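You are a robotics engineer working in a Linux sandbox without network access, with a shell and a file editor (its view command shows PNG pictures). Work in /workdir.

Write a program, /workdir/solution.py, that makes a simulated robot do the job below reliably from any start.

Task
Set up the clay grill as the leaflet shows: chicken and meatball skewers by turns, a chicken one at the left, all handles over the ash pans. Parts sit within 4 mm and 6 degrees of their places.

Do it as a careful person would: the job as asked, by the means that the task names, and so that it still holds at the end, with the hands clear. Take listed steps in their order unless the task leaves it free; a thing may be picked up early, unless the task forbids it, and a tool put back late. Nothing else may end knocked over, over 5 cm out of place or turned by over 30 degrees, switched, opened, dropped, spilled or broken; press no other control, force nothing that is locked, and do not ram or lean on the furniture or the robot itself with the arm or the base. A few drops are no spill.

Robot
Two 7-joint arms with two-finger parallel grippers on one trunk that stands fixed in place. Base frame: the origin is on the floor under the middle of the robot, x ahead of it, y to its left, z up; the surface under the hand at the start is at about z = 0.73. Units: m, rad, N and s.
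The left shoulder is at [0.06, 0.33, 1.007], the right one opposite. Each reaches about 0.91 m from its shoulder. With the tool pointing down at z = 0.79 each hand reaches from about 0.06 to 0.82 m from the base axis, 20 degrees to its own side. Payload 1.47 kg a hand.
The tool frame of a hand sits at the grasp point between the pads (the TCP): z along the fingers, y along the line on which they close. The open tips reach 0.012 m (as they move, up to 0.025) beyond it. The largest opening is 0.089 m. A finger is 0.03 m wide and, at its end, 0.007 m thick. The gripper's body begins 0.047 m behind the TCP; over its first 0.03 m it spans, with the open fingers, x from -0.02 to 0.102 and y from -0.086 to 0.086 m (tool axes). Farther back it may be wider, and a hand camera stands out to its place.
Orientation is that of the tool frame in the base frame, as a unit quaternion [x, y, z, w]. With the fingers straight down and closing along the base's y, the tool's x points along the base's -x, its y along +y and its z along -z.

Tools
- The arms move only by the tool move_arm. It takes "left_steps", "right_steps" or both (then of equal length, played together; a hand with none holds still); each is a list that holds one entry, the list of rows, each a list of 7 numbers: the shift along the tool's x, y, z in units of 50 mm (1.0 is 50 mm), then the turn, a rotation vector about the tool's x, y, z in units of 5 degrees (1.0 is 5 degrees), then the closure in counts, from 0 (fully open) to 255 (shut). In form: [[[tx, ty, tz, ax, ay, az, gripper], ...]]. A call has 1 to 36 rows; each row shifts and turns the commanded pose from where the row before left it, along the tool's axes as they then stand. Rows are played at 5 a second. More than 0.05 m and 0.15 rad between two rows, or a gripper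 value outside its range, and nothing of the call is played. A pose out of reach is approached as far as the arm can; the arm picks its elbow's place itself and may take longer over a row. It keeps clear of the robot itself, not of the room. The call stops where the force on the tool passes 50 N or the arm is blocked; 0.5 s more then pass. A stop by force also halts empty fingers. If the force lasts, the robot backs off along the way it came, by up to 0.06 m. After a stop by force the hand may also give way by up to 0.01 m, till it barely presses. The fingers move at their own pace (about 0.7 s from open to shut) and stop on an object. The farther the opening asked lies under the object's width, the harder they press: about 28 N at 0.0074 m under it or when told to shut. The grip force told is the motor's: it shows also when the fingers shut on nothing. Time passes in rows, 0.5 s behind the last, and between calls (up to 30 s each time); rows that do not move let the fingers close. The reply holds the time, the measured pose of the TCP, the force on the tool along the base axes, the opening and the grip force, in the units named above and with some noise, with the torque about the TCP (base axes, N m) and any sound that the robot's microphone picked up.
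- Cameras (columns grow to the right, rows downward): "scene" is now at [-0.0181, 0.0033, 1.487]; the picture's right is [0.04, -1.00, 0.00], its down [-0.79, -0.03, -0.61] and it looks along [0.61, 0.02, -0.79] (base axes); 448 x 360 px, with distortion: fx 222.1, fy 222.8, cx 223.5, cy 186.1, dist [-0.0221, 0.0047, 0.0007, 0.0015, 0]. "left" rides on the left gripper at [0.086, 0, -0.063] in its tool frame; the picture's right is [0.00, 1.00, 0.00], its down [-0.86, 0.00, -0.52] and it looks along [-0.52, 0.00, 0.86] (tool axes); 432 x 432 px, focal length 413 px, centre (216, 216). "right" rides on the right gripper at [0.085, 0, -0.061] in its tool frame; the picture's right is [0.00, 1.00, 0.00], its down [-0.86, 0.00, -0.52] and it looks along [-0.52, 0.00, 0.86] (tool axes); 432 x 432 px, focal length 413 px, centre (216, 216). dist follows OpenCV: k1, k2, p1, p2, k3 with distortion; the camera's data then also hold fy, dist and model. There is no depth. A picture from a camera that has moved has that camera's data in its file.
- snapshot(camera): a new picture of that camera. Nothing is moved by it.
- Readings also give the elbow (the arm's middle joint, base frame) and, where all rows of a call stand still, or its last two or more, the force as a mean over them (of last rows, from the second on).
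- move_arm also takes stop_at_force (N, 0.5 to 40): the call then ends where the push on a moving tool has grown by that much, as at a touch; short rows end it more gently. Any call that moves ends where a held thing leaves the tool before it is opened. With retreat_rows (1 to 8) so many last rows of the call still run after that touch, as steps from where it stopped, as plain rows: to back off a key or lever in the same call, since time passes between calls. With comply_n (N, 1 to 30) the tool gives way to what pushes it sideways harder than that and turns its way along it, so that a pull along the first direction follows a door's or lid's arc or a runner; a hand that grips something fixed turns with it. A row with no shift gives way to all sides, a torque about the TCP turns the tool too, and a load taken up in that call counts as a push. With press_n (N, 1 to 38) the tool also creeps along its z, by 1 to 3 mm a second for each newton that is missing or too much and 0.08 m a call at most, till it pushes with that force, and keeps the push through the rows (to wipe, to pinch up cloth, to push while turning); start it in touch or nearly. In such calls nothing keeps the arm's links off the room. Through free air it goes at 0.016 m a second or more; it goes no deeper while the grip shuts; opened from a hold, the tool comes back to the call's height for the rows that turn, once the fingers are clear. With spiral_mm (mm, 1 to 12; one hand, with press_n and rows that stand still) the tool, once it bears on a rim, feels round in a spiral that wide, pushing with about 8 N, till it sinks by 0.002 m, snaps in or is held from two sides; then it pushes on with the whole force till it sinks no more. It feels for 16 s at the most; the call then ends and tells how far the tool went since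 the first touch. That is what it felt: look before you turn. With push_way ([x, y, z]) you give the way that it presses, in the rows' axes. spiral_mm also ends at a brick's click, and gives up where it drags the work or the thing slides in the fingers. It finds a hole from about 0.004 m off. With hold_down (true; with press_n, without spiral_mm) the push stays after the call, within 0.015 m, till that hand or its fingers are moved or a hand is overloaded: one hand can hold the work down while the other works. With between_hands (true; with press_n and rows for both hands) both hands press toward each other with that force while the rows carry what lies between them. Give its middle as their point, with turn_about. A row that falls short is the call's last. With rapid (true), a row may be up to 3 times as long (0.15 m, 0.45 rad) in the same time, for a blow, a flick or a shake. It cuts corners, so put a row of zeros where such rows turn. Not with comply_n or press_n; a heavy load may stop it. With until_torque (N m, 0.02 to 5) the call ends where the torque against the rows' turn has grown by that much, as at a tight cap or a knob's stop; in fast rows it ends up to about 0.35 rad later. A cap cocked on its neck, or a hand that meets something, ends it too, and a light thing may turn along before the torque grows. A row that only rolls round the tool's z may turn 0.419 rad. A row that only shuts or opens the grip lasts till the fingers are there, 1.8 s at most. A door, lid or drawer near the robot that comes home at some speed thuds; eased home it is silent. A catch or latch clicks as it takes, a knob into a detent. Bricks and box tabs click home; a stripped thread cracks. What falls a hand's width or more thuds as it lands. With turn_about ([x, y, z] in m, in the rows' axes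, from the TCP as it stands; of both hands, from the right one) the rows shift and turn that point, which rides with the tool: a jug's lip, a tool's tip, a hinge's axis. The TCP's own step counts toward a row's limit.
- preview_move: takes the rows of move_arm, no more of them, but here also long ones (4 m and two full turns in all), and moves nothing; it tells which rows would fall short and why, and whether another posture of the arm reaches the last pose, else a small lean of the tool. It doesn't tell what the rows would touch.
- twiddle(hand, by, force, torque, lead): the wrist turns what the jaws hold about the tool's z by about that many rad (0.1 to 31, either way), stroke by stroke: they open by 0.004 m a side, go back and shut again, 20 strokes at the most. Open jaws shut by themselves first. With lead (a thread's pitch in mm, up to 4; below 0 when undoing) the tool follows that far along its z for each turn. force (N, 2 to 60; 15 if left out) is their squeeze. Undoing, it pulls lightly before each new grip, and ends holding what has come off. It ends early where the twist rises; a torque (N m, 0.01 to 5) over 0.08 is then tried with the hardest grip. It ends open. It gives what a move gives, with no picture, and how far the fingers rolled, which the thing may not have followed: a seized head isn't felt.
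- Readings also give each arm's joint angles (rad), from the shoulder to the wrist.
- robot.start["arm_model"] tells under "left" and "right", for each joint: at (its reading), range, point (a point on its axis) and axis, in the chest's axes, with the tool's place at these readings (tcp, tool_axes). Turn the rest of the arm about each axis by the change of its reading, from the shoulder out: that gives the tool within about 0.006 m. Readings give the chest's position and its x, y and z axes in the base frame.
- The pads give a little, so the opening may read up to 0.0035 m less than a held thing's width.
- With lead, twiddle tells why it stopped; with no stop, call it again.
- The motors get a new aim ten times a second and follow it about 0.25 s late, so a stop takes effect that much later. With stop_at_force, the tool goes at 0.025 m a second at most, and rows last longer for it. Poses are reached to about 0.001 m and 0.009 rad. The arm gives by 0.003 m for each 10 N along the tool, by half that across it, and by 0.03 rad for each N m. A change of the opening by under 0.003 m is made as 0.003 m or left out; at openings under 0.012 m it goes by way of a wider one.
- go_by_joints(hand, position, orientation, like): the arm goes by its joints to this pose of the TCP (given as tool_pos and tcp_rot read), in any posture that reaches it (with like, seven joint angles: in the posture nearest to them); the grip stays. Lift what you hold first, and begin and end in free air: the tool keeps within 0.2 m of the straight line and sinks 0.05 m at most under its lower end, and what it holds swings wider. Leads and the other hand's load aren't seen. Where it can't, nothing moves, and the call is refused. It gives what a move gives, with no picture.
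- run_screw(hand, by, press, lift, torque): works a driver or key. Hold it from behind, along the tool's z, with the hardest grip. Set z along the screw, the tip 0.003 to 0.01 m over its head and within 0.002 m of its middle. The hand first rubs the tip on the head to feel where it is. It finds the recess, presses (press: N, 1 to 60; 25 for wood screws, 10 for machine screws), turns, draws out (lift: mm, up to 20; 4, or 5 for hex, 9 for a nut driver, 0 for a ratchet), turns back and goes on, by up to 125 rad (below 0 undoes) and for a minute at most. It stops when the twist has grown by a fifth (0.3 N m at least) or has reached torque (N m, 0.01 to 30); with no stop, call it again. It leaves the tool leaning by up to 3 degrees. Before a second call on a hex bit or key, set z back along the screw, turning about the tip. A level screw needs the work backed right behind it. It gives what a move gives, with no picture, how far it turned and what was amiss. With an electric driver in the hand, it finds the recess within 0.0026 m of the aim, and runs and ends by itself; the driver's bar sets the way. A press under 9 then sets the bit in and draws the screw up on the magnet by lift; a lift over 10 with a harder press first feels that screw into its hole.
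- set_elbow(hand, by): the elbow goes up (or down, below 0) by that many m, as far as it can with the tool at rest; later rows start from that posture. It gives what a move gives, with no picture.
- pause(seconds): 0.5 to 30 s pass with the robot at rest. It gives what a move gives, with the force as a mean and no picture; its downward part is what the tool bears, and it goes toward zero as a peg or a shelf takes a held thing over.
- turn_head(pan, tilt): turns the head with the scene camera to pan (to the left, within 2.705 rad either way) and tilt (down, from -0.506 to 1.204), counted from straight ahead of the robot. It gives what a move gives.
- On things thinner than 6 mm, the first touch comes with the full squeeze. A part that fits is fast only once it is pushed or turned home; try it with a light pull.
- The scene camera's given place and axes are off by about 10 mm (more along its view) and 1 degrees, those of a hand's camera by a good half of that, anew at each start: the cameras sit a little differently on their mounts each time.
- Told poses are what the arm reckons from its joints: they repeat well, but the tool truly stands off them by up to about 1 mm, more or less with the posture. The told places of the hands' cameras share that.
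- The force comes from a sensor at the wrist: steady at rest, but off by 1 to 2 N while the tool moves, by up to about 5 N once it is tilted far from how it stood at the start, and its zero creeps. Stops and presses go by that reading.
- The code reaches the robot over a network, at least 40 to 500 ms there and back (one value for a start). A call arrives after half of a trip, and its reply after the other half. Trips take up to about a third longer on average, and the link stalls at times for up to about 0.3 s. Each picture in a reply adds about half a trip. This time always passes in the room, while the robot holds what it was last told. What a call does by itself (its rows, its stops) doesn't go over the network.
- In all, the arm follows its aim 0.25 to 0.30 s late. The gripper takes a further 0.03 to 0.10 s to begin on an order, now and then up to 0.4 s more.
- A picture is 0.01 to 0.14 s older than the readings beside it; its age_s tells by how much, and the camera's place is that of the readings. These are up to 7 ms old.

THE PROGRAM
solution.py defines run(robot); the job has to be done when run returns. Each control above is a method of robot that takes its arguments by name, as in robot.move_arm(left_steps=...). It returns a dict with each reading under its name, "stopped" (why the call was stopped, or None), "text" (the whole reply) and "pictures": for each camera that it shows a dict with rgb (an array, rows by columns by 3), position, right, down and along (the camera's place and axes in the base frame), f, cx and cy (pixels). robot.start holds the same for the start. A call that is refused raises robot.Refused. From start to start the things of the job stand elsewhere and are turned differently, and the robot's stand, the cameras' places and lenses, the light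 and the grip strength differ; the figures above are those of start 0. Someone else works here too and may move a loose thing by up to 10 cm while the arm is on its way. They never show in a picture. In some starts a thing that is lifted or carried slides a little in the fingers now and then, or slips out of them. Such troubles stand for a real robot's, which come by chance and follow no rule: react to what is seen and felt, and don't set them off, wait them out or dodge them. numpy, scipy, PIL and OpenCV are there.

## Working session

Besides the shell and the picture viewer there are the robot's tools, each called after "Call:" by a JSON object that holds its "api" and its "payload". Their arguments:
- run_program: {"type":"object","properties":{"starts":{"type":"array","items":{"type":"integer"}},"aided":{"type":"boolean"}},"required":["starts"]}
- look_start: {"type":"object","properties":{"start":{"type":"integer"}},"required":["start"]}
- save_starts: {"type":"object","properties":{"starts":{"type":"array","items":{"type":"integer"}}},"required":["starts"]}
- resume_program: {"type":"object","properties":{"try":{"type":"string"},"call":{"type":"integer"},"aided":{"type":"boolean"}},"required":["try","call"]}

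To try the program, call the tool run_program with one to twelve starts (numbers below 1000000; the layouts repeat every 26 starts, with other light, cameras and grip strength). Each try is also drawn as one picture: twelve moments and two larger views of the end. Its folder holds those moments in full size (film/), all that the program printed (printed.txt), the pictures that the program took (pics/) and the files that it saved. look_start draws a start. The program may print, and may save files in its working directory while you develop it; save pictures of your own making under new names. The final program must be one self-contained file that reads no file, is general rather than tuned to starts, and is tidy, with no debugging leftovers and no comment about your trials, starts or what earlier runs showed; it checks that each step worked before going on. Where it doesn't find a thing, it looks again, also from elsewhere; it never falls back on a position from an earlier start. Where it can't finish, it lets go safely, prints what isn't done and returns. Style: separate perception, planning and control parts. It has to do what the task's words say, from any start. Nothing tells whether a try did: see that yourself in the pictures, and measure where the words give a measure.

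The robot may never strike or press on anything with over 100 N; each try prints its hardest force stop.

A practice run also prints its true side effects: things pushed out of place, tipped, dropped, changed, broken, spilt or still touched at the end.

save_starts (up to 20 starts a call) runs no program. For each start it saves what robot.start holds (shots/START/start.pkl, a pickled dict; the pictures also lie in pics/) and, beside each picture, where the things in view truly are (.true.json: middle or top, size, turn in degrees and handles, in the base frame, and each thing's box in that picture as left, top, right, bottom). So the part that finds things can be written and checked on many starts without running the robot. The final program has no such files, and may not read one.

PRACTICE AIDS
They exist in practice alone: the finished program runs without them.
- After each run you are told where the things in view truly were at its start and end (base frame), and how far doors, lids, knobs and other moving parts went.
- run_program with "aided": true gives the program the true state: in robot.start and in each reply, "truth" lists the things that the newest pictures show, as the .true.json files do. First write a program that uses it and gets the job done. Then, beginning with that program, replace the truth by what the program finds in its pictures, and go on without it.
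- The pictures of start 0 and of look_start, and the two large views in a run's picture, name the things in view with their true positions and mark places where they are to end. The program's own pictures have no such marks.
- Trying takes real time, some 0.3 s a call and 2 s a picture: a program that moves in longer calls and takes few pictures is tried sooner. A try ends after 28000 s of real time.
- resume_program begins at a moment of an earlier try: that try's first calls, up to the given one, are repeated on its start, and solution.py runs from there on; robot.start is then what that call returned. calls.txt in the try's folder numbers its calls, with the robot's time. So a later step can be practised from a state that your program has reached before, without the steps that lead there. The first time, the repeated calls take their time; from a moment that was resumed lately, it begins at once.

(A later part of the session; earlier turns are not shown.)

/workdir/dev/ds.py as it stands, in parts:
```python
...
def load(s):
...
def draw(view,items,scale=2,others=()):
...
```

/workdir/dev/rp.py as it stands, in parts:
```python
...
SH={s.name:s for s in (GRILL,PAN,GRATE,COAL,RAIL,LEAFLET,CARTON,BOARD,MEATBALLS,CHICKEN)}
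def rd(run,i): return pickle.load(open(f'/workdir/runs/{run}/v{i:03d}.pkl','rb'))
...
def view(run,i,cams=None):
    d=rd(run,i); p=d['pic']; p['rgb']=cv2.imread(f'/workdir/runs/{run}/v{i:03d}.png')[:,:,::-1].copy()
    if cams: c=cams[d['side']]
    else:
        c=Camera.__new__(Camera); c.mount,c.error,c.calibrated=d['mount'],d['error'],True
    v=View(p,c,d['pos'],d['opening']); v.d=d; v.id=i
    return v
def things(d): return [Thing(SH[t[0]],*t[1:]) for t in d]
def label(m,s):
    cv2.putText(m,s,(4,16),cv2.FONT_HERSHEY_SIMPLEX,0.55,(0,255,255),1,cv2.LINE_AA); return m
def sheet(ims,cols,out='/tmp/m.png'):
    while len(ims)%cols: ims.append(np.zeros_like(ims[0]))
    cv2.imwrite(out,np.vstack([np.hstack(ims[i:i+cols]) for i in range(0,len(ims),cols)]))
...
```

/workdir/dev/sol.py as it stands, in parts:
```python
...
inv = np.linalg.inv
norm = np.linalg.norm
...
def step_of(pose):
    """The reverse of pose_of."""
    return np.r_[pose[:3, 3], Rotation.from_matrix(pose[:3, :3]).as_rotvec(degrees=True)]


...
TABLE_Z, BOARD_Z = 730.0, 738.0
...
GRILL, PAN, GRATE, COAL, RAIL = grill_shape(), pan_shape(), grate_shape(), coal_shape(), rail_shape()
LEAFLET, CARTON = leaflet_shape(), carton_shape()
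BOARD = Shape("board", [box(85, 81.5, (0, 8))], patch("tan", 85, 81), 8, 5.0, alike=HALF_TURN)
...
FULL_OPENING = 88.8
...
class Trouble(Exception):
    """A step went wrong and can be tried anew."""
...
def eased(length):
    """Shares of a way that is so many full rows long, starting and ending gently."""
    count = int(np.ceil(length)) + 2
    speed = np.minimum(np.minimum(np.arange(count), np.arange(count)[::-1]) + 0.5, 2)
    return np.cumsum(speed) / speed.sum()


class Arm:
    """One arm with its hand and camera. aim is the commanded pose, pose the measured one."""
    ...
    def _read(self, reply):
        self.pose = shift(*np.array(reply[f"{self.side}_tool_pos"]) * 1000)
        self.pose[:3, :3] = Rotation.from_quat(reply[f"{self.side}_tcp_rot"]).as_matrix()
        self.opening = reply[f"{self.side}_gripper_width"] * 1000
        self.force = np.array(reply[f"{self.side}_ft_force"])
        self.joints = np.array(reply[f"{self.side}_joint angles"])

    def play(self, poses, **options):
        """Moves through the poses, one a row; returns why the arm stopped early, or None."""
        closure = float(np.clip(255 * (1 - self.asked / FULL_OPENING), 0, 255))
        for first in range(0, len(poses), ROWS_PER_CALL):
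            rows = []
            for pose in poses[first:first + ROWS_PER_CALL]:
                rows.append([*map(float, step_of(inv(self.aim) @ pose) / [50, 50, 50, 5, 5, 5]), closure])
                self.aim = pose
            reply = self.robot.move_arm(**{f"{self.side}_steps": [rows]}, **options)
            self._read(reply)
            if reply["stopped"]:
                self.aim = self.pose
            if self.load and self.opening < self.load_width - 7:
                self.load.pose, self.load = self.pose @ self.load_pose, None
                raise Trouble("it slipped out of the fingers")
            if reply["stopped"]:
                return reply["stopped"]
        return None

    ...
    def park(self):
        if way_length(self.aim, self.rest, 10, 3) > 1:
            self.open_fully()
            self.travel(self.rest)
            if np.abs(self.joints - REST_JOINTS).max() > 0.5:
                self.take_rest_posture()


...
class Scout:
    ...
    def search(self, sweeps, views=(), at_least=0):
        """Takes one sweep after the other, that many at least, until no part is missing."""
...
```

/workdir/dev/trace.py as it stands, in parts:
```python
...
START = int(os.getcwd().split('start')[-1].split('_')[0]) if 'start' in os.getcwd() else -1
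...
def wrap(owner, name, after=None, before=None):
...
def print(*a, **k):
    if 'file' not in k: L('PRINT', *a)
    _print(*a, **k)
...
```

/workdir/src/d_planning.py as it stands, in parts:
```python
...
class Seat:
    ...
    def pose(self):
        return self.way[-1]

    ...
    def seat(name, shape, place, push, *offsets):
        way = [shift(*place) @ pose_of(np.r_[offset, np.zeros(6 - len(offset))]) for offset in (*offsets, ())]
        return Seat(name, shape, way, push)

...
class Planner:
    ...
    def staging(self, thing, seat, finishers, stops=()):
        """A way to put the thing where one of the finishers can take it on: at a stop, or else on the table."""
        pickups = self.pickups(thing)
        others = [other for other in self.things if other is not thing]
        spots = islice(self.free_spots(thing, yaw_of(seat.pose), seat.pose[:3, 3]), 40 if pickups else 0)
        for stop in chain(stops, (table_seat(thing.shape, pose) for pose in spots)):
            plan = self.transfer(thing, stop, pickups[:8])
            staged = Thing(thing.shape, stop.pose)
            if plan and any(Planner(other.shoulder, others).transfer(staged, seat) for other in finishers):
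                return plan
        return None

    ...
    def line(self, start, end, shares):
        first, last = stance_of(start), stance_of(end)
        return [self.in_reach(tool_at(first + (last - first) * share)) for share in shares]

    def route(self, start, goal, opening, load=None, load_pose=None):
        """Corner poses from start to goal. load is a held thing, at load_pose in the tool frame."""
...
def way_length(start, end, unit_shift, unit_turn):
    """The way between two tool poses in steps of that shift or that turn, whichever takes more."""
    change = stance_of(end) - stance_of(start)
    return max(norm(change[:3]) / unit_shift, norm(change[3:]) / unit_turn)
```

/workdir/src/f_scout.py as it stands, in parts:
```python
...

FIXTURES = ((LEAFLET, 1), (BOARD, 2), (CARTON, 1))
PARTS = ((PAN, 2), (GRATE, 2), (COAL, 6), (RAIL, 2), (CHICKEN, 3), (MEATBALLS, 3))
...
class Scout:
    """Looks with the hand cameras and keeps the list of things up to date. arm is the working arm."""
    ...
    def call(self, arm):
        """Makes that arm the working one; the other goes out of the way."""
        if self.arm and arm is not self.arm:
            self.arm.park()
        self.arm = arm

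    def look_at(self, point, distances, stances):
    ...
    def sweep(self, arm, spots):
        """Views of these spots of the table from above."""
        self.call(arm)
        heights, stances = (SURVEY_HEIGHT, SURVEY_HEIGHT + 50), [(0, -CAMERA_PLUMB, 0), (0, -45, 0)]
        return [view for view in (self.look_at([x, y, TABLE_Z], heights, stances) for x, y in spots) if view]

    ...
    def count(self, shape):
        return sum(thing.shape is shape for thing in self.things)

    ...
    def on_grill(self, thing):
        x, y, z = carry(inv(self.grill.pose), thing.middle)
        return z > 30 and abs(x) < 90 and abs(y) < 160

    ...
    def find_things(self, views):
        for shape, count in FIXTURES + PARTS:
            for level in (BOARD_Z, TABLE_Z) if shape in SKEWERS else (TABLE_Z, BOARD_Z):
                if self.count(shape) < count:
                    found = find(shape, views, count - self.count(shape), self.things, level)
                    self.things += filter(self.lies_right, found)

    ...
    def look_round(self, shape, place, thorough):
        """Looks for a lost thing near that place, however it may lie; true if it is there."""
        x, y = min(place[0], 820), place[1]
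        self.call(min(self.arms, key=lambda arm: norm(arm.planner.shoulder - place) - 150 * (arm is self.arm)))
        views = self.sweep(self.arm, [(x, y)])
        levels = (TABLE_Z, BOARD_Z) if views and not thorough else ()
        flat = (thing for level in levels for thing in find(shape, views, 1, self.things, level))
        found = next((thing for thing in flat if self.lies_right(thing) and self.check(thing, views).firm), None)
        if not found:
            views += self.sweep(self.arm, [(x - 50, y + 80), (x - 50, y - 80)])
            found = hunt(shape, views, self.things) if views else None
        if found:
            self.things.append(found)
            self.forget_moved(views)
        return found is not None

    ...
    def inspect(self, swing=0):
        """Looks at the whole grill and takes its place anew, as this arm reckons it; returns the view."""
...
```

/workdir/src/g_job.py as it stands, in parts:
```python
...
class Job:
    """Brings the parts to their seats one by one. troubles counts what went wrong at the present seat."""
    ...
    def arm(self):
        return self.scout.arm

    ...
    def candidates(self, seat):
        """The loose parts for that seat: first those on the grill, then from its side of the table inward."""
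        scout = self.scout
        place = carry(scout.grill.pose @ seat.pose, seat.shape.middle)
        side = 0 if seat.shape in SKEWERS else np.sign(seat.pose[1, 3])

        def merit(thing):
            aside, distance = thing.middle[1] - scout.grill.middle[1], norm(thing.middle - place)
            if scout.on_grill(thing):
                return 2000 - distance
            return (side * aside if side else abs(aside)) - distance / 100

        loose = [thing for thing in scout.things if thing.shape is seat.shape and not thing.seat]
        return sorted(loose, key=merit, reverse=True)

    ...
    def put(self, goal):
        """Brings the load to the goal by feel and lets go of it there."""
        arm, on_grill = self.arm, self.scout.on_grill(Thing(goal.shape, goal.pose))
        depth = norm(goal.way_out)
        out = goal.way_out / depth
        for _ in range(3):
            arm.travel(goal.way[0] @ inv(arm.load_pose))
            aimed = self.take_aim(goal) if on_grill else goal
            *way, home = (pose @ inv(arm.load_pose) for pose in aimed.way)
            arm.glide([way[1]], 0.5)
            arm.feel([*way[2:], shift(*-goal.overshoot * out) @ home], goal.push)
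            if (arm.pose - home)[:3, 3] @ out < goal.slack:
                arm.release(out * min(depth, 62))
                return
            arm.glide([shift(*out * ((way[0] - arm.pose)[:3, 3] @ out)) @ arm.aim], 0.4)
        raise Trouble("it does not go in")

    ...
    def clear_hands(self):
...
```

```bash
cd /workdir; cat > dev/sub.py <<'E'
def sub(p,*pairs):
    p='/workdir/src/'+p
    s=open(p).read()
    for a,b in pairs:
        assert s.count(a)==1,(p,a,s.count(a))
        s=s.replace(a,b)
    open(p,'w').write(s)
E
cd dev; python3 - <<'E'
from sub import sub
sub('f_scout.py',
('''        """Makes that arm the working one; the other goes out of the way."""
        if self.arm and arm is not self.arm:
''','''        """Makes that arm the working one; the other goes out of the way. A wrist bent backward is set right."""
        if self.arm and (arm is not self.arm or self.arm.joints[5] < 0):
'''),
('''            views += self.sweep(self.arm, [(x - 50, y + 80), (x - 50, y - 80)])
''','''            for lean in (18, -18):
                stances = [(lean, -50, 0), (lean, -25, 0), (lean, -60, 0)]
                views += filter(None, [self.look_at([x, y, TABLE_Z + 50], (370, 420), stances)])
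'''))
sub('d_planning.py',
('''        for stop in chain(stops, (table''','''        far_first = sorted(stops, key=lambda stop: -norm(stop.pose[:3, 3] - self.shoulder))
        for stop in chain(far_first, (table'''))
sub('g_job.py',
('''            if (arm.pose - home)[:3, 3] @ out < goal.slack:
''','''            if (arm.pose - home)[:3, 3] @ out < goal.slack and way_length(arm.pose, home, 20, 10) < 1:
'''),
('''        scout = self.scout
        views = [scout.inspect()]
''','''        scout = self.scout
        if not self.wary:
            self.arm.park()
        views = [scout.inspect()]
'''))
E
cat > x6.py <<'E'
# ---- practice-only fault injection: one drop at a random point of each carry
CUR = dict(seat=None, done=set(), armed=False)
RNG = np.random.default_rng(START + 7)
wrap(Job, 'install', before=lambda job, seat: CUR.update(seat=seat.name))
_travel = Arm.travel
def travel(self, goal):
    if self.load and CUR['seat'] not in CUR['done'] and RNG.random() < 0.8:
        corners = self.planner.route(self.aim, goal, self.load_width, self.load, self.load_pose)
        poses, last = [], self.aim
        for c in corners:
            n = way_length(last, c, 42 * .8, 6.5 * .8)
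            if n > 0.35: poses += self.planner.line(last, c, eased(n)); last = c
        if poses:
            CUR['done'].add(CUR['seat'])
            k = int(len(poses) * RNG.uniform(0.25, 0.97)); poses = poses[:k + 3][-999:]
            shut, opn = 255.0, float(255 * (1 - (self.load_width + 14) / FULL_OPENING))
            rows = []
            for i, p in enumerate(poses):
                rows.append([*map(float, step_of(inv(self.aim) @ p) / [50, 50, 50, 5, 5, 5]), shut if i < k else opn]); self.aim = p
            for i in range(0, len(rows), 36):
                r = self.robot.move_arm(**{f'{self.side}_steps': [rows[i:i + 36]]}); self._read(r)
            self.aim = self.pose
            self.load.pose, self.load = self.pose @ self.load_pose, None
            self.asked = self.load_width + 14
            raise Trouble(f'dropped on purpose {k}/{len(poses)}')
    _travel(self, goal)
Arm.travel = travel
MOST_TRIES = 9
_install = Job.install
def install(self, seat):
    try: return _install(self, seat)
    except GiveUp as e:
        print('SKIP', seat.name, e)
        if self.arm.load: self.clear_hands()
        for t in self.scout.things:
            if t.shape is seat.shape and not t.seat and self.scout.on_grill(t): t.seat = seat
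        PARTS[[p[0] for p in PARTS].index(seat.shape)][1] = self.scout.count(seat.shape)
        return None
Job.install = install
PARTS = [list(p) for p in PARTS]
Scout.find_things.__globals__['FIXTURES'] = list(FIXTURES)
_dist = Job.disturbed
Job.disturbed = lambda self, shape, views: _dist(self, shape, views) if views else []
E
python3 build.py trace.py x6.py
```

```text
(no output)
```

Call:
{"api": "run_program", "payload": {"starts": [56,57,58,59], "aided": true}}

```text
start 56: the program ran to its end; ended at 2778 s after 1569 calls; force stops 0; side effects: none; picture: runs/016_start56/film.png
truly, at the start (base frame, m): clay grill middle [0.622, 0.066, 0.787], turned -96.0 degrees; ash pan middle [0.703, 0.496, 0.742], turned -106.0 degrees; fire grate middle [0.901, 0.396, 0.74], turned -92.0 degrees; charcoal stick middle [0.801, 0.245, 0.744], turned -97.0 degrees; charcoal stick middle [0.766, 0.307, 0.744], turned -99.0 degrees; charcoal stick middle [0.743, 0.389, 0.744], turned -82.0 degrees; skewer rail middle [0.385, 0.078, 0.741], turned -116.0 degrees; ash pan middle [0.52, -0.419, 0.742], turned -79.0 degrees; fire grate middle [0.823, -0.366, 0.74], turned -87.0 degrees; charcoal stick middle [0.765, -0.104, 0.744], turned -91.0 degrees; charcoal stick middle [0.772, -0.212, 0.744], turned -89.0 degrees; charcoal stick middle [0.76, -0.266, 0.744], turned -90.0 degrees; skewer rail middle [0.493, -0.062, 0.741], turned -97.0 degrees; chicken skewer middle [0.614, 0.376, 0.748], turned -90.0 degrees; meatball skewer middle [0.631, -0.171, 0.748], turned -89.0 degrees; chicken skewer middle [0.614, 0.322, 0.748], turned -90.0 degrees
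truly, at the end (base frame, m): clay grill middle [0.622, 0.066, 0.787], turned -96.0 degrees; ash pan middle [0.603, 0.134, 0.777], turned -96.0 degrees; fire grate middle [0.629, 0.132, 0.8], turned -96.0 degrees; charcoal stick middle [0.625, 0.093, 0.811], turned -95.0 degrees; charcoal stick middle [0.697, 0.251, 0.752], turned 144.0 degrees; charcoal stick middle [0.625, 0.131, 0.811], turned -95.0 degrees; skewer rail middle [0.454, 0.071, 0.736], turned -102.0 degrees; ash pan middle [0.401, -0.12, 0.742], turned -96.0 degrees; fire grate middle [0.617, -0.001, 0.8], turned -96.0 degrees; charcoal stick middle [0.62, 0.039, 0.811], turned 84.0 degrees; charcoal stick middle [0.611, -0.041, 0.811], turned 85.0 degrees; charcoal stick middle [0.616, -0.002, 0.811], turned 84.0 degrees; skewer rail middle [0.661, 0.051, 0.832], turned -95.0 degrees; chicken skewer middle [0.618, 0.181, 0.846], turned -95.0 degrees; meatball skewer middle [0.605, 0.047, 0.849], turned -94.0 degrees; chicken skewer middle [0.609, 0.089, 0.846], turned -95.0 degrees
 grate: dropped on purpose 8/11
charcoal stick 1: dropped on purpose 15/16
charcoal stick 2: dropped on purpose 25/28
SKIP charcoal stick 2 there is no way to take hold of a charcoal stick
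charcoal stick 3: dropped on purpose 5/8
SKIP charcoal stick 2 there is no way to take hold of a charcoal stick
charcoal stick 4: dropped on purpose 7/10
SKIP charcoal stick 2 there is no way to take hold of a charcoal stick
charcoal stick 5: dropped on purpose 3/6
SKIP charcoal stick 2 there is no way to take hold of a charcoal stick
charcoal stick 6: dropped on purpose 5/8
SKIP charcoal stick 2 there is no way to take hold of a charcoal stick
rear rail: dropped on purpose 12/14
rear rail: it does not go in
rear rail: it does not go in
rear rail: it does not go in
rear rail: it does not go in
rear rail: it does not go in
rear rail: it does not go in
rear rail: it does not go in
rear rail: it does not go in
SKIP rear rail the rear rail does not go into its place
front rail: dropped on purpose 8/11
front rail: the fingers did not get hold of it
front rail: the fingers did not get hold of it
front rail: the fingers did not get hold of it
front rail: the fingers did not get hold of it
front rail: the fingers did not get hold of it
front rail: the fingers did not get hold of it
front rail: the fingers did not get hold of it
SKIP front rail the front rail does not go into its place
chicken skewer in notch 1: dropped on purpose 3/6
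chicken skewer in notch 5: dropped on purpose 12/15
chicken skewer in notch 5: the fingers did not get hold of it
chicken skewer in notch 5: the fingers did not get hold of it
chicken skewer in notch 5: the fingers did not get hold of it
chicken skewer in notch 5: the fingers did not get hold of it
chicken skewer in notch 5: the fingers did not get hold of it
chicken skewer in notch 5: the fingers did not get hold of it
chicken skewer in notch 5: the fingers did not get hold of it
SKIP chicken skewer in notch 5 the chicken skewer in notch 5 does not go into its place
meatball skewer in notch 2: dropped on purpose 24/27
chicken skewer in notch 3: dropped on purpose 2/3
chicken skewer in notch 5: the fingers did not get hold of it
chicken skewer in notch 5: the fingers did not get hold of it
chicken skewer in notch 5: the fingers did not get hold of it
SKIP chicken skewer in notch 5 one chicken skewer is not to be found
meatball skewer in notch 4: dropped on purpose 11/14
Not done: meatball skewer in notch 6.
sim 2778s calls 1569 views 348 wall 4258s

start 57: the program ran to its end; ended at 3227 s after 1632 calls; force stops 0; side effects: none; picture: runs/016_start57/film.png
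truly, at the start (base frame, m): clay grill middle [0.6, 0.062, 0.787], turned -89.0 degrees; ash pan middle [0.649, 0.499, 0.742], turned -88.0 degrees; fire grate middle [0.825, 0.478, 0.74], turned -101.0 degrees; charcoal stick middle [0.847, 0.286, 0.744], turned -62.0 degrees; charcoal stick middle [0.767, 0.274, 0.744], turned -60.0 degrees; skewer rail middle [0.428, 0.215, 0.741], turned -69.0 degrees; ash pan middle [0.476, -0.379, 0.742], turned -103.0 degrees; fire grate middle [0.769, -0.417, 0.74], turned -89.0 degrees; charcoal stick middle [0.728, -0.085, 0.744], turned -96.0 degrees; charcoal stick middle [0.765, -0.179, 0.744], turned -58.0 degrees; charcoal stick middle [0.754, -0.248, 0.744], turned -69.0 degrees; skewer rail middle [0.402, -0.083, 0.741], turned -75.0 degrees; chicken skewer middle [0.617, 0.375, 0.748], turned -88.0 degrees; meatball skewer middle [0.612, -0.152, 0.748], turned -88.0 degrees; chicken skewer middle [0.62, 0.321, 0.748], turned -88.0 degrees; meatball skewer middle [0.614, -0.206, 0.748], turned -88.0 degrees
truly, at the end (base frame, m): clay grill middle [0.6, 0.062, 0.787], turned -89.0 degrees; ash pan middle [0.573, 0.128, 0.777], turned -89.0 degrees; fire grate middle [0.6, 0.129, 0.8], turned -89.0 degrees; charcoal stick middle [0.599, 0.089, 0.811], turned -89.0 degrees; charcoal stick middle [0.595, 0.127, 0.811], turned 91.0 degrees; charcoal stick middle [0.598, 0.169, 0.811], turned 91.0 degrees; skewer rail middle [0.56, 0.128, 0.849], turned -83.0 degrees; ash pan middle [0.575, -0.006, 0.777], turned -89.0 degrees; fire grate middle [0.602, -0.005, 0.8], turned -89.0 degrees; charcoal stick middle [0.602, -0.045, 0.811], turned 92.0 degrees; charcoal stick middle [0.672, -0.106, 0.744], turned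 87.0 degrees; charcoal stick middle [0.599, -0.003, 0.811], turned 90.0 degrees; skewer rail middle [0.478, -0.01, 0.741], turned -81.0 degrees; chicken skewer middle [0.596, 0.165, 0.851], turned -89.0 degrees; meatball skewer middle [0.389, -0.09, 0.74], turned -89.0 degrees; chicken skewer middle [0.391, 0.057, 0.741], turned -91.0 degrees
right ash pan: dropped on purpose 7/10
right fire grate: dropped on purpose 18/21
left fire grate: dropped on purpose 19/20
charcoal stick 1: dropped on purpose 3/6
charcoal stick 2: dropped on purpose 7/10
charcoal stick 3: dropped on purpose 13/16
charcoal stick 4: dropped on purpose 35/38
charcoal stick 5: dropped on purpose 8/11
SKIP charcoal stick 6 there is no way to take hold of a charcoal stick
rear rail: dropped on purpose 11/14
SKIP rear rail one skewer rail is not to be found
front rail: dropped on purpose 9/12
front rail: the fingers met something on their way
front rail: the fingers met something on their way
front rail: the fingers did not get hold of it
SKIP front rail there is no way to take hold of a skewer rail
chicken skewer in notch 1: dropped on purpose 11/13
chicken skewer in notch 1: the fingers met something on their way
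SKIP chicken skewer in notch 1 one chicken skewer is not to be found
chicken skewer in notch 3: dropped on purpose 13/15
chicken skewer in notch 3: it does not lie in the fingers as it should
chicken skewer in notch 3: the fingers met something on their way
chicken skewer in notch 3: the fingers did not get hold of it
SKIP chicken skewer in notch 3 the chicken skewer in notch 3 does not go into its place
chicken skewer in notch 5: dropped on purpose 9/12
SKIP chicken skewer in notch 5 there is no way to take hold of a chicken skewer
meatball skewer in notch 2: dropped on purpose 16/19
meatball skewer in notch 2: it does not lie in the fingers as it should
meatball skewer in notch 2: it does not go in
meatball skewer in notch 2: it does not go in
SKIP meatball skewer in notch 2 there is no free spot on the table
meatball skewer in notch 4: dropped on purpose 13/15
meatball skewer in notch 4: the grill is not where it was
meatball skewer in notch 4: it does not go in
meatball skewer in notch 4: it does not go in
meatball skewer in notch 4: it does not go in
meatball skewer in notch 4: it does not go in
meatball skewer in notch 4: it does not go in
SKIP meatball skewer in notch 4 the meatball skewer in notch 4 does not go into its place
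SKIP meatball skewer in notch 6 there is no way to take hold of a meatball skewer
The grill is set up.
sim 3226s calls 1632 views 377 wall 4622s

start 58: the program ran to its end; ended at 1360 s after 751 calls; force stops 0; side effects: none; picture: runs/016_start58/film.png
truly, at the start (base frame, m): clay grill middle [0.65, 0.05, 0.787], turned -90.0 degrees; ash pan middle [0.571, 0.519, 0.742], turned -57.0 degrees; fire grate middle [0.78, 0.518, 0.74], turned -61.0 degrees; charcoal stick middle [0.767, 0.24, 0.744], turned -85.0 degrees; charcoal stick middle [0.761, 0.296, 0.744], turned -86.0 degrees; charcoal stick middle [0.761, 0.377, 0.744], turned -89.0 degrees; skewer rail middle [0.396, 0.089, 0.741], turned -69.0 degrees; ash pan middle [0.506, -0.406, 0.742], turned -67.0 degrees; fire grate middle [0.749, -0.43, 0.74], turned -83.0 degrees; charcoal stick middle [0.846, -0.103, 0.744], turned -93.0 degrees; charcoal stick middle [0.825, -0.166, 0.744], turned -118.0 degrees; charcoal stick middle [0.776, -0.289, 0.744], turned -98.0 degrees; skewer rail middle [0.479, -0.15, 0.741], turned -91.0 degrees; chicken skewer middle [0.617, 0.373, 0.748], turned -86.0 degrees; meatball skewer middle [0.627, -0.166, 0.748], turned -96.0 degrees; chicken skewer middle [0.621, 0.319, 0.748], turned -86.0 degrees
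truly, at the end (base frame, m): clay grill middle [0.65, 0.05, 0.787], turned -90.0 degrees; ash pan middle [0.623, -0.017, 0.777], turned -90.0 degrees; fire grate middle [0.65, 0.117, 0.8], turned -90.0 degrees; charcoal stick middle [0.65, 0.077, 0.811], turned -90.0 degrees; charcoal stick middle [0.65, 0.157, 0.811], turned -90.0 degrees; charcoal stick middle [0.65, 0.117, 0.811], turned 90.0 degrees; skewer rail middle [0.604, 0.051, 0.846], turned -90.0 degrees; ash pan middle [0.624, 0.118, 0.777], turned -90.0 degrees; fire grate middle [0.65, -0.016, 0.8], turned -90.0 degrees; charcoal stick middle [0.679, -0.13, 0.75], turned 17.0 degrees; charcoal stick middle [0.65, -0.057, 0.811], turned 90.0 degrees; charcoal stick middle [0.649, -0.017, 0.811], turned 90.0 degrees; skewer rail middle [0.696, 0.051, 0.846], turned -90.0 degrees; chicken skewer middle [0.567, 0.368, 0.75], turned -29.0 degrees; meatball skewer middle [0.634, -0.06, 0.85], turned -90.0 degrees; chicken skewer middle [0.635, 0.073, 0.85], turned -90.0 degrees
left ash pan: dropped on purpose 15/18
right ash pan: dropped on purpose 7/10
left fire grate: dropped on purpose 9/12
charcoal stick 1: dropped on purpose 14/17
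charcoal stick 2: dropped on purpose 6/9
charcoal stick 3: dropped on purpose 12/13
charcoal stick 4: dropped on purpose 8/11
charcoal stick 5: dropped on purpose 25/28
charcoal stick 6: dropped on purpose 27/30
charcoal stick 6: the fingers did not get hold of it
SKIP charcoal stick 6 there is no way to take hold of a charcoal stick
front rail: dropped on purpose 8/11
chicken skewer in notch 1: it is not where it was
chicken skewer in notch 1: dropped on purpose 7/10
chicken skewer in notch 1: the fingers did not get hold of it
chicken skewer in notch 1: it is not where it was
SKIP chicken skewer in notch 1 one chicken skewer is not to be found
chicken skewer in notch 3: dropped on purpose 4/7
chicken skewer in notch 5: dropped on purpose 18/21
meatball skewer in notch 2: dropped on purpose 22/24
meatball skewer in notch 4: dropped on purpose 15/18
The grill is set up.
sim 1360s calls 751 views 166 wall 2206s

start 59: the program ran to its end; ended at 1629 s after 958 calls; force stops 3, the hardest at 50 N; side effects: none; picture: runs/016_start59/film.png
truly, at the start (base frame, m): clay grill middle [0.652, 0.048, 0.787], turned -89.0 degrees; ash pan middle [0.543, 0.523, 0.742], turned -89.0 degrees; fire grate middle [0.743, 0.493, 0.74], turned -85.0 degrees; charcoal stick middle [0.751, 0.244, 0.744], turned -89.0 degrees; charcoal stick middle [0.764, 0.313, 0.744], turned -83.0 degrees; charcoal stick middle [0.753, 0.396, 0.744], turned -94.0 degrees; skewer rail middle [0.414, 0.161, 0.741], turned -110.0 degrees; ash pan middle [0.467, -0.38, 0.742], turned -105.0 degrees; fire grate middle [0.808, -0.392, 0.74], turned -93.0 degrees; charcoal stick middle [0.775, -0.129, 0.744], turned -105.0 degrees; charcoal stick middle [0.862, -0.159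, 0.744], turned -127.0 degrees; charcoal stick middle [0.84, -0.242, 0.744], turned -115.0 degrees; skewer rail middle [0.459, -0.148, 0.741], turned -90.0 degrees; chicken skewer middle [0.603, 0.361, 0.748], turned -93.0 degrees; meatball skewer middle [0.617, -0.159, 0.748], turned -89.0 degrees; chicken skewer middle [0.6, 0.307, 0.748], turned -93.0 degrees
truly, at the end (base frame, m): clay grill middle [0.652, 0.048, 0.787], turned -89.0 degrees; ash pan middle [0.625, 0.114, 0.777], turned -89.0 degrees; fire grate middle [0.651, 0.114, 0.8], turned -89.0 degrees; charcoal stick middle [0.69, 0.147, 0.824], turned -89.0 degrees; charcoal stick middle [0.644, 0.156, 0.811], turned -88.0 degrees; charcoal stick middle [0.649, 0.112, 0.811], turned -89.0 degrees; skewer rail middle [0.341, 0.152, 0.741], turned -109.0 degrees; ash pan middle [0.627, -0.019, 0.777], turned -89.0 degrees; fire grate middle [0.654, -0.019, 0.8], turned -89.0 degrees; charcoal stick middle [0.652, 0.075, 0.811], turned -89.0 degrees; charcoal stick middle [0.653, -0.059, 0.811], turned 91.0 degrees; charcoal stick middle [0.653, -0.019, 0.811], turned -89.0 degrees; skewer rail middle [0.454, -0.148, 0.741], turned -92.0 degrees; chicken skewer middle [0.602, 0.361, 0.748], turned -93.0 degrees; meatball skewer middle [0.611, -0.158, 0.748], turned -87.0 degrees; chicken skewer middle [0.6, 0.307, 0.748], turned -93.0 degrees
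right ash pan: dropped on purpose 3/6
right ash pan: it is not where it was
right fire grate: dropped on purpose 11/14
charcoal stick 1: dropped on purpose 23/26
charcoal stick 2: dropped on purpose 11/13
charcoal stick 3: dropped on purpose 26/29
SKIP charcoal stick 3 there is no way to take hold of a charcoal stick
charcoal stick 4: dropped on purpose 6/8
charcoal stick 2: it does not go in
charcoal stick 2: it does not go in
charcoal stick 2: it does not go in
charcoal stick 2: it does not go in
charcoal stick 2: it does not go in
charcoal stick 2: it does not go in
charcoal stick 2: it does not go in
charcoal stick 2: it does not go in
SKIP charcoal stick 2 the charcoal stick 2 does not go into its place
charcoal stick 3: the fingers did not get hold of it
SKIP charcoal stick 3 there is no way to take hold of a charcoal stick
charcoal stick 5: dropped on purpose 5/8
SKIP charcoal stick 2 there is no way to take hold of a charcoal stick
un()
    ~~~~~~~~~~~~~~^^
  File "solution.py", line 1637, in run
    views = self.install(self.pending[0])
  File "solution.py", line 1772, in install
    try: return _install(self, seat)
                ~~~~~~~~^^^^^^^^^^^^
  File "solution.py", line 1681, in g
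    t = time.process_time(); r = f(*a, **k); S['dt'] = time.process_time() - t
                                 ~^^^^^^^^^
  File "solution.py", line 1681, in g
    t = time.process_time(); r = f(*a, **k); S['dt'] = time.process_time() - t
                                 ~^^^^^^^^^
  File "solution.py", line 1587, in install
    part = self.candidates(seat)[0]
           ~~~~~~~~~~~~~~~~~~~~~^^^
IndexError: list index out of range

sim 1629s calls 958 views 207 wall 2735s
```

```bash
cd /workdir; cat > dev/dr.py <<'E'
import sys,re
# one line per install of a traced run: drops and what followed
for run in sys.argv[1:]:
    print('==',run); line=''
    def out():
        if 'drop' in line or 'slip' in line or '!' in line:
            parts=line.split(' ; '); o=[]
            for p in parts:
                if o and o[-1][0]==re.sub(r'\d+','',p) and p[0]=='!': o[-1][2]+=1
                else: o.append([re.sub(r'\d+','',p),p,1])
            print(' '.join(p+(f'x{n}' if n>1 else '') for _,p,n in o)[:int(__import__('os').environ.get('W',330))])
    for l in open(f'/workdir/runs/{run}/log.txt'):
        t=l[12:].strip()
        if t.startswith('INSTALL'): out(); line=re.sub(r' wall.*','',t[8:]).replace('charcoal stick','coal').replace(' skewer in notch','')+':'
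        elif t.startswith('HUNT'):
            m=re.search(r'\[(\d+).*?\] \d+s (.*)',t); n=[float(x) for x in re.findall(r'-?\d+\.?\d*',m[2])]
            line+=f' ; H{m[1]}'+(f'({n[0]:.0f},{n[1]:.0f},{n[2]:.0f} y{n[3]:.0f} u{n[4]:.0f},{n[5]:.0f},{n[6]:.0f})' if n else '-')
        elif t.startswith('FOUND') and 'H' not in line.split(' ; ')[-1] and line.count(';'): line+=' ; F'
        elif t.startswith('PRINT'):
            s=t[6:].split(': ')[-1]
            s='drop' if 'on purpose' in s else 'slip' if 'slipped' in s else '!SKIP '+s[-22:] if 'SKIP' in t else '!shove'+('-' if 'None' in s else '+') if 'shove' in s else '!'+s[-16:].replace(' ','_')
            line+=' ; '+s
    out()
E
python3 dev/dr.py 016_start56 016_start57 016_start58 016_start59
```

```text
== 016_start56
left ash pan: drop H19(461,151,757 y-7 u-2,1,10)
right ash pan: !t_get_hold_of_it F drop H31(464,-127,761 y-7 u3,-0,10) !shove-x2 !SKIP take hold of a ash pan
right fire grate: drop H44-
left fire grate: drop F
coal 1: drop
coal 2: drop H78(649,172,815 y-6 u-0,0,10) !SKIP ld of a charcoal stick
coal 3: drop F
coal 2: !SKIP ld of a charcoal stick
coal 4: drop H93(739,-160,748 y-41 u-1,-1,10)
coal 2: !SKIP ld of a charcoal stick
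coal 5: drop F
coal 2: !SKIP ld of a charcoal stick
coal 6: drop F
coal 2: !SKIP ld of a charcoal stick
rear rail: drop F !t_does_not_go_in H134(386,76,741 y-25 u0,-0,10) !t_does_not_go_in H150(386,77,741 y-26 u0,0,10) !t_does_not_go_in H166(388,76,741 y-26 u-0,0,10) !t_does_not_go_in H182(386,77,740 y-25 u0,0,10) !t_does_not_go_in H198(387,76,741 y-26 u0,-0,10) !t_does_not_go_in H214(388,77,740 y-26 u0,0,10) !t_does_not_go_in H23
== 016_start57
right ash pan: drop F
right fire grate: drop H29(622,-55,856 y1 u-0,0,10)
left fire grate: drop
coal 1: drop F
coal 2: drop F
coal 3: drop F
coal 4: drop
coal 5: drop F
coal 6: !shove-x2 !SKIP ld of a charcoal stick
rear rail: drop !SKIP ail is not to be found
front rail: drop !ing_on_their_wayx2 !t_get_hold_of_it !SKIP  hold of a skewer rail
chicken 1: drop !ing_on_their_way !SKIP wer is not to be found
chicken 3: drop !ers_as_it_should H145(392,57,742 y-1 u1,-0,10) !ing_on_their_way H158(621,266,749 y2 u0,0,10) !t_get_hold_of_it H171(620,269,749 y15 u0,-0,10) !shove- !shove+ H183(621,269,749 y15 u-0,-0,10) !shove- !shove+ H195(621,270,750 y15 u-0,0,10) !shove- !shove+ H207(621,270,750 y15 u-0,0,10) !shove- !shove+ !SKIP  not g
chicken 5: !shove+ F !shove+ F drop H226(597,163,850 y-259 u2,-4,9) !SKIP ld of a chicken skewer
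meatball 2: drop H231(600,61,857 y-31 u-1,1,10)
== 016_start58
left ash pan: drop F
right ash pan: !shove+ F drop H27(443,141,755 y13 u-2,-0,10)
left fire grate: drop H38(722,415,758 y14 u0,-3,10)
coal 1: drop F
coal 2: drop F
coal 3: drop
coal 4: drop F
coal 5: drop F
coal 6: drop !t_get_hold_of_it !SKIP ld of a charcoal stick
front rail: drop F
chicken 1: !not_where_it_was F drop H99(566,364,753 y-13 u0,2,10) !t_get_hold_of_it H113(568,367,752 y-10 u-0,-3,10) !not_where_it_was H126- !SKIP wer is not to be found
chicken 3: drop F
chicken 5: drop
meatball 2: drop
meatball 4: drop
meatball 6: !grill_is_set_up.
== 016_start59
right ash pan: drop F !not_where_it_was H25(468,-320,754 y-18 u-0,3,10)
right fire grate: drop H41(735,-225,745 y-10 u-1,-0,10)
coal 1: drop H56-
coal 2: drop
coal 3: drop !SKIP ld of a charcoal stick
coal 4: drop F
coal 2: !t_does_not_go_in F !t_does_not_go_in H96(478,60,744 y-2 u0,-0,10) !t_does_not_go_in H112(478,60,744 y-2 u0,-0,10) !t_does_not_go_in H128(479,60,744 y-2 u0,-0,10) !t_does_not_go_in H144(479,59,744 y-3 u0,-0,10) !t_does_not_go_in H160(479,57,744 y-4 u0,-0,10) !t_does_not_go_in H176(480,56,744 y-4 u0,-0,10) !t_does_not_go_
coal 3: H197(622,41,854 y5 u1,0,10) !t_get_hold_of_it !SKIP ld of a charcoal stick
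coal 5: drop F
coal 2: !SKIP ld of a charcoal stick
```

```bash
cd /workdir/dev; cat > sv.py <<'E'
# sv.py cols scale run:id[:nextid] ... ; overlays the loose things known at the next view, near the view's centre
from rp import *
import sys,os
cols,scale=int(sys.argv[1]),float(sys.argv[2]); ims=[]
for a in sys.argv[3:]:
    p=a.split(':'); run=p[0] if '_' in p[0] else '016_start'+p[0]; i=int(p[1]); v=view(run,i)
    T=things(rd(run,int(p[2]))['things']) if len(p)>2 else []
    items=[(t.shape,t.pose) for t in T if not t.seat and t.shape not in (GRILL,LEAFLET,CARTON,BOARD)]
    items+=[] if len(p)>2 else [(SH[q['shape']],q['pose']) for q in v.d['fits'][-1:] if q['shape']!='grill']
    m=draw(v,items,scale,[t for t in T if t.shape is GRILL]); m=(255*(m/255.)**0.85).astype(np.uint8)
    ims.append(label(m,f'{run[-2:]} v{i}'))
sheet(ims,cols)
E
python3 sv.py 3 1 56:31:34 56:78:81 57:83:84 58:84:85 59:68:69 58:99:102; grep -n "  view\|INSTALL\|PRINT" ../runs/016_start57/log.txt | sed -n '/stick 6/,/front rail wall/p' | cut -c1-110 | head -20;  grep -n "  view\|INSTALL\|PRINT" ../runs/016_start58/log.txt | sed -n '/INSTALL charcoal stick 6/,/rear rail wall/p' | cut -c1-110 | head -20; grep -n "  view\|INSTALL\|PRINT" ../runs/016_start59/log.txt | sed -n '/INSTALL charcoal stick 3/,/stick 4 wall/p' | cut -c1-110 | head -9
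```

```text
520:[361  769.1] INSTALL charcoal stick 6 wall 1233
522:[361  769.1] PRINT shove 0s None
523:[361  769.1] PRINT shove 0s None
524:[361  769.1] PRINT SKIP charcoal stick 6 there is no way to take hold of a charcoal stick
525:[361  769.1] INSTALL rear rail wall 1235
527:[364  775.3]   view 73 r [473.9 67.2 1041.0 1.1 -47.7 1.0] aimerr [0.0 0.0 -0.0] J 2.46 0.34 -1.65 2.11 -0
533:[369  787.4]   view 74 l [390.4 214.4 1049.9 -0.1 -31.0 0.2] aimerr [0.1 -0.0 -0.0] J 0.23 -0.87 0.18 2.68
538:[372  794.0]   view 75 l [427.4 215.1 812.8 0.0 0.3 -68.7] aimerr [-0.0 -0.0 0.1] J 0.48 0.00 -0.17 2.54 0
547:[377  806.0] PRINT rear rail: dropped on purpose 11/14
549:[380  812.0]   view 76 l [474.3 60.8 1037.8 0.7 -47.7 0.9] aimerr [-0.0 0.0 -0.1] J 0.84 -0.30 -0.11 2.39 
557:[383  816.8]   view 77 l [487.5 112.0 1038.9 -23.4 -42.3 -29.2] aimerr [0.0 -0.0 0.0] J 0.99 -0.48 -0.62 2
562:[386  822.2]   view 78 l [461.7 420.4 1050.5 0.1 -30.9 -0.3] aimerr [-0.0 -0.0 0.0] J 0.70 -0.90 -0.78 2.5
564:[389  827.3]   view 79 l [762.5 421.3 1051.0 0.1 -31.0 0.1] aimerr [0.0 0.1 0.0] J 2.24 -0.67 -2.06 1.42 -
566:[392  832.0]   view 80 l [752.6 129.6 1050.6 -0.0 -30.8 0.1] aimerr [-0.0 -0.1 0.0] J 2.84 -0.68 -2.18 1.3
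568:[395  836.8]   view 81 l [462.4 130.4 1049.6 -0.2 -31.0 0.1] aimerr [0.0 0.0 -0.0] J 2.77 0.65 -2.33 2.40 
572:[400  849.6]   view 82 r [462.1 -412.3 1052.9 -0.6 -30.8 -0.3] aimerr [0.0 -0.1 0.0] J 0.14 -0.66 -0.34 2.
574:[403  854.6]   view 83 r [761.5 -411.1 1053.5 0.4 -31.0 0.2] aimerr [-0.0 0.0 0.0] J 0.22 0.45 -0.45 1.46 
576:[406  859.2]   view 84 r [752.1 -121.6 1052.5 -0.1 -31.0 0.1] aimerr [0.0 0.1 0.1] J 0.67 0.53 -0.46 1.34 
578:[409  864.0]   view 85 r [462.4 -121.7 1052.3 -0.0 -31.0 0.1] aimerr [0.1 0.0 -0.0] J 1.00 -0.44 -0.36 2.3
582:[414  875.3]   view 86 l [381.7 540.2 1049.5 -0.1 -30.4 0.1] aimerr [-0.0 0.0 -0.1] J 0.04 -0.83 -0.64 2.5
513:[362  693.9] INSTALL charcoal stick 6 wall 1152
517:[365  699.5]   view 75 r [840.8 -104.1 806.9 -1.3 -30.1 -2.5] aimerr [-0.0 -0.1 -0.1] J 0.23 1.18 0.18 0.8
534:[377  723.0]   view 76 r [720.1 -389.9 813.6 0.0 -0.0 -90.1] aimerr [-0.0 0.0 -0.0] J -0.17 0.83 0.11 1.26
543:[382  736.9] PRINT charcoal stick 6: dropped on purpose 27/30
545:[385  741.6]   view 77 r [522.7 51.5 1038.1 0.2 -48.2 -0.3] aimerr [-0.1 -0.0 -0.1] J 0.32 0.09 0.53 1.99 
553:[388  750.2]   view 78 r [650.7 23.9 896.5 -5.2 -2.4 90.1] aimerr [-0.0 -0.1 0.0] J 0.29 1.01 0.68 0.85 -0
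561:[393  758.7] PRINT charcoal stick 6: the fingers did not get hold of it
565:[398  769.0]   view 79 r [525.6 51.2 1037.7 -0.5 -48.3 -0.5] aimerr [0.2 -0.1 -0.1] J 0.12 0.12 0.76 1.98 
574:[401  777.1]   view 80 r [655.6 24.8 891.8 16.1 -1.9 89.6] aimerr [-0.0 -0.1 -0.0] J -0.10 0.97 0.97 1.24 
577:[401  777.1] PRINT SKIP charcoal stick 6 there is no way to take hold of a charcoal stick
578:[401  777.1] INSTALL rear rail wall 1280
373:[299  536.5] INSTALL charcoal stick 3 wall 884
377:[302  543.2]   view 71 l [750.7 246.0 813.0 -9.8 0.0 90.7] aimerr [0.0 0.0 0.0] J 0.28 1.02 -0.41 1.00 0.5
386:[307  556.6] PRINT charcoal stick 3: dropped on purpose 26/29
388:[310  561.1]   view 72 l [527.7 39.6 1030.5 0.8 -47.6 1.0] aimerr [0.1 -0.0 0.1] J 0.89 -0.11 -0.22 2.23 -
399:[310  561.1] PRINT SKIP charcoal stick 3 there is no way to take hold of a charcoal stick
400:[310  561.1] INSTALL charcoal stick 4 wall 952
1042:[865 1425.5] INSTALL charcoal stick 3 wall 2401
1046:[868 1439.8]   view 191 r [476.5 58.0 809.4 -4.8 -12.5 -3.8] aimerr [-0.0 -0.1 -0.0] J 0.60 0.49 0.23 1.9
1051:[871 1451.7]   view 192 r [476.9 54.5 806.9 -1.3 -12.4 -3.4] aimerr [-0.0 -0.0 0.1] J 0.56 0.47 0.24 1.96
```

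```bash
cd /workdir/dev; python3 sv.py 3 1 56:31:34 56:78:81 57:76:77 58:77:78 58:78 58:79:80 59:72:73 58:99:102 58:113:116
```

```text
(no output)
```

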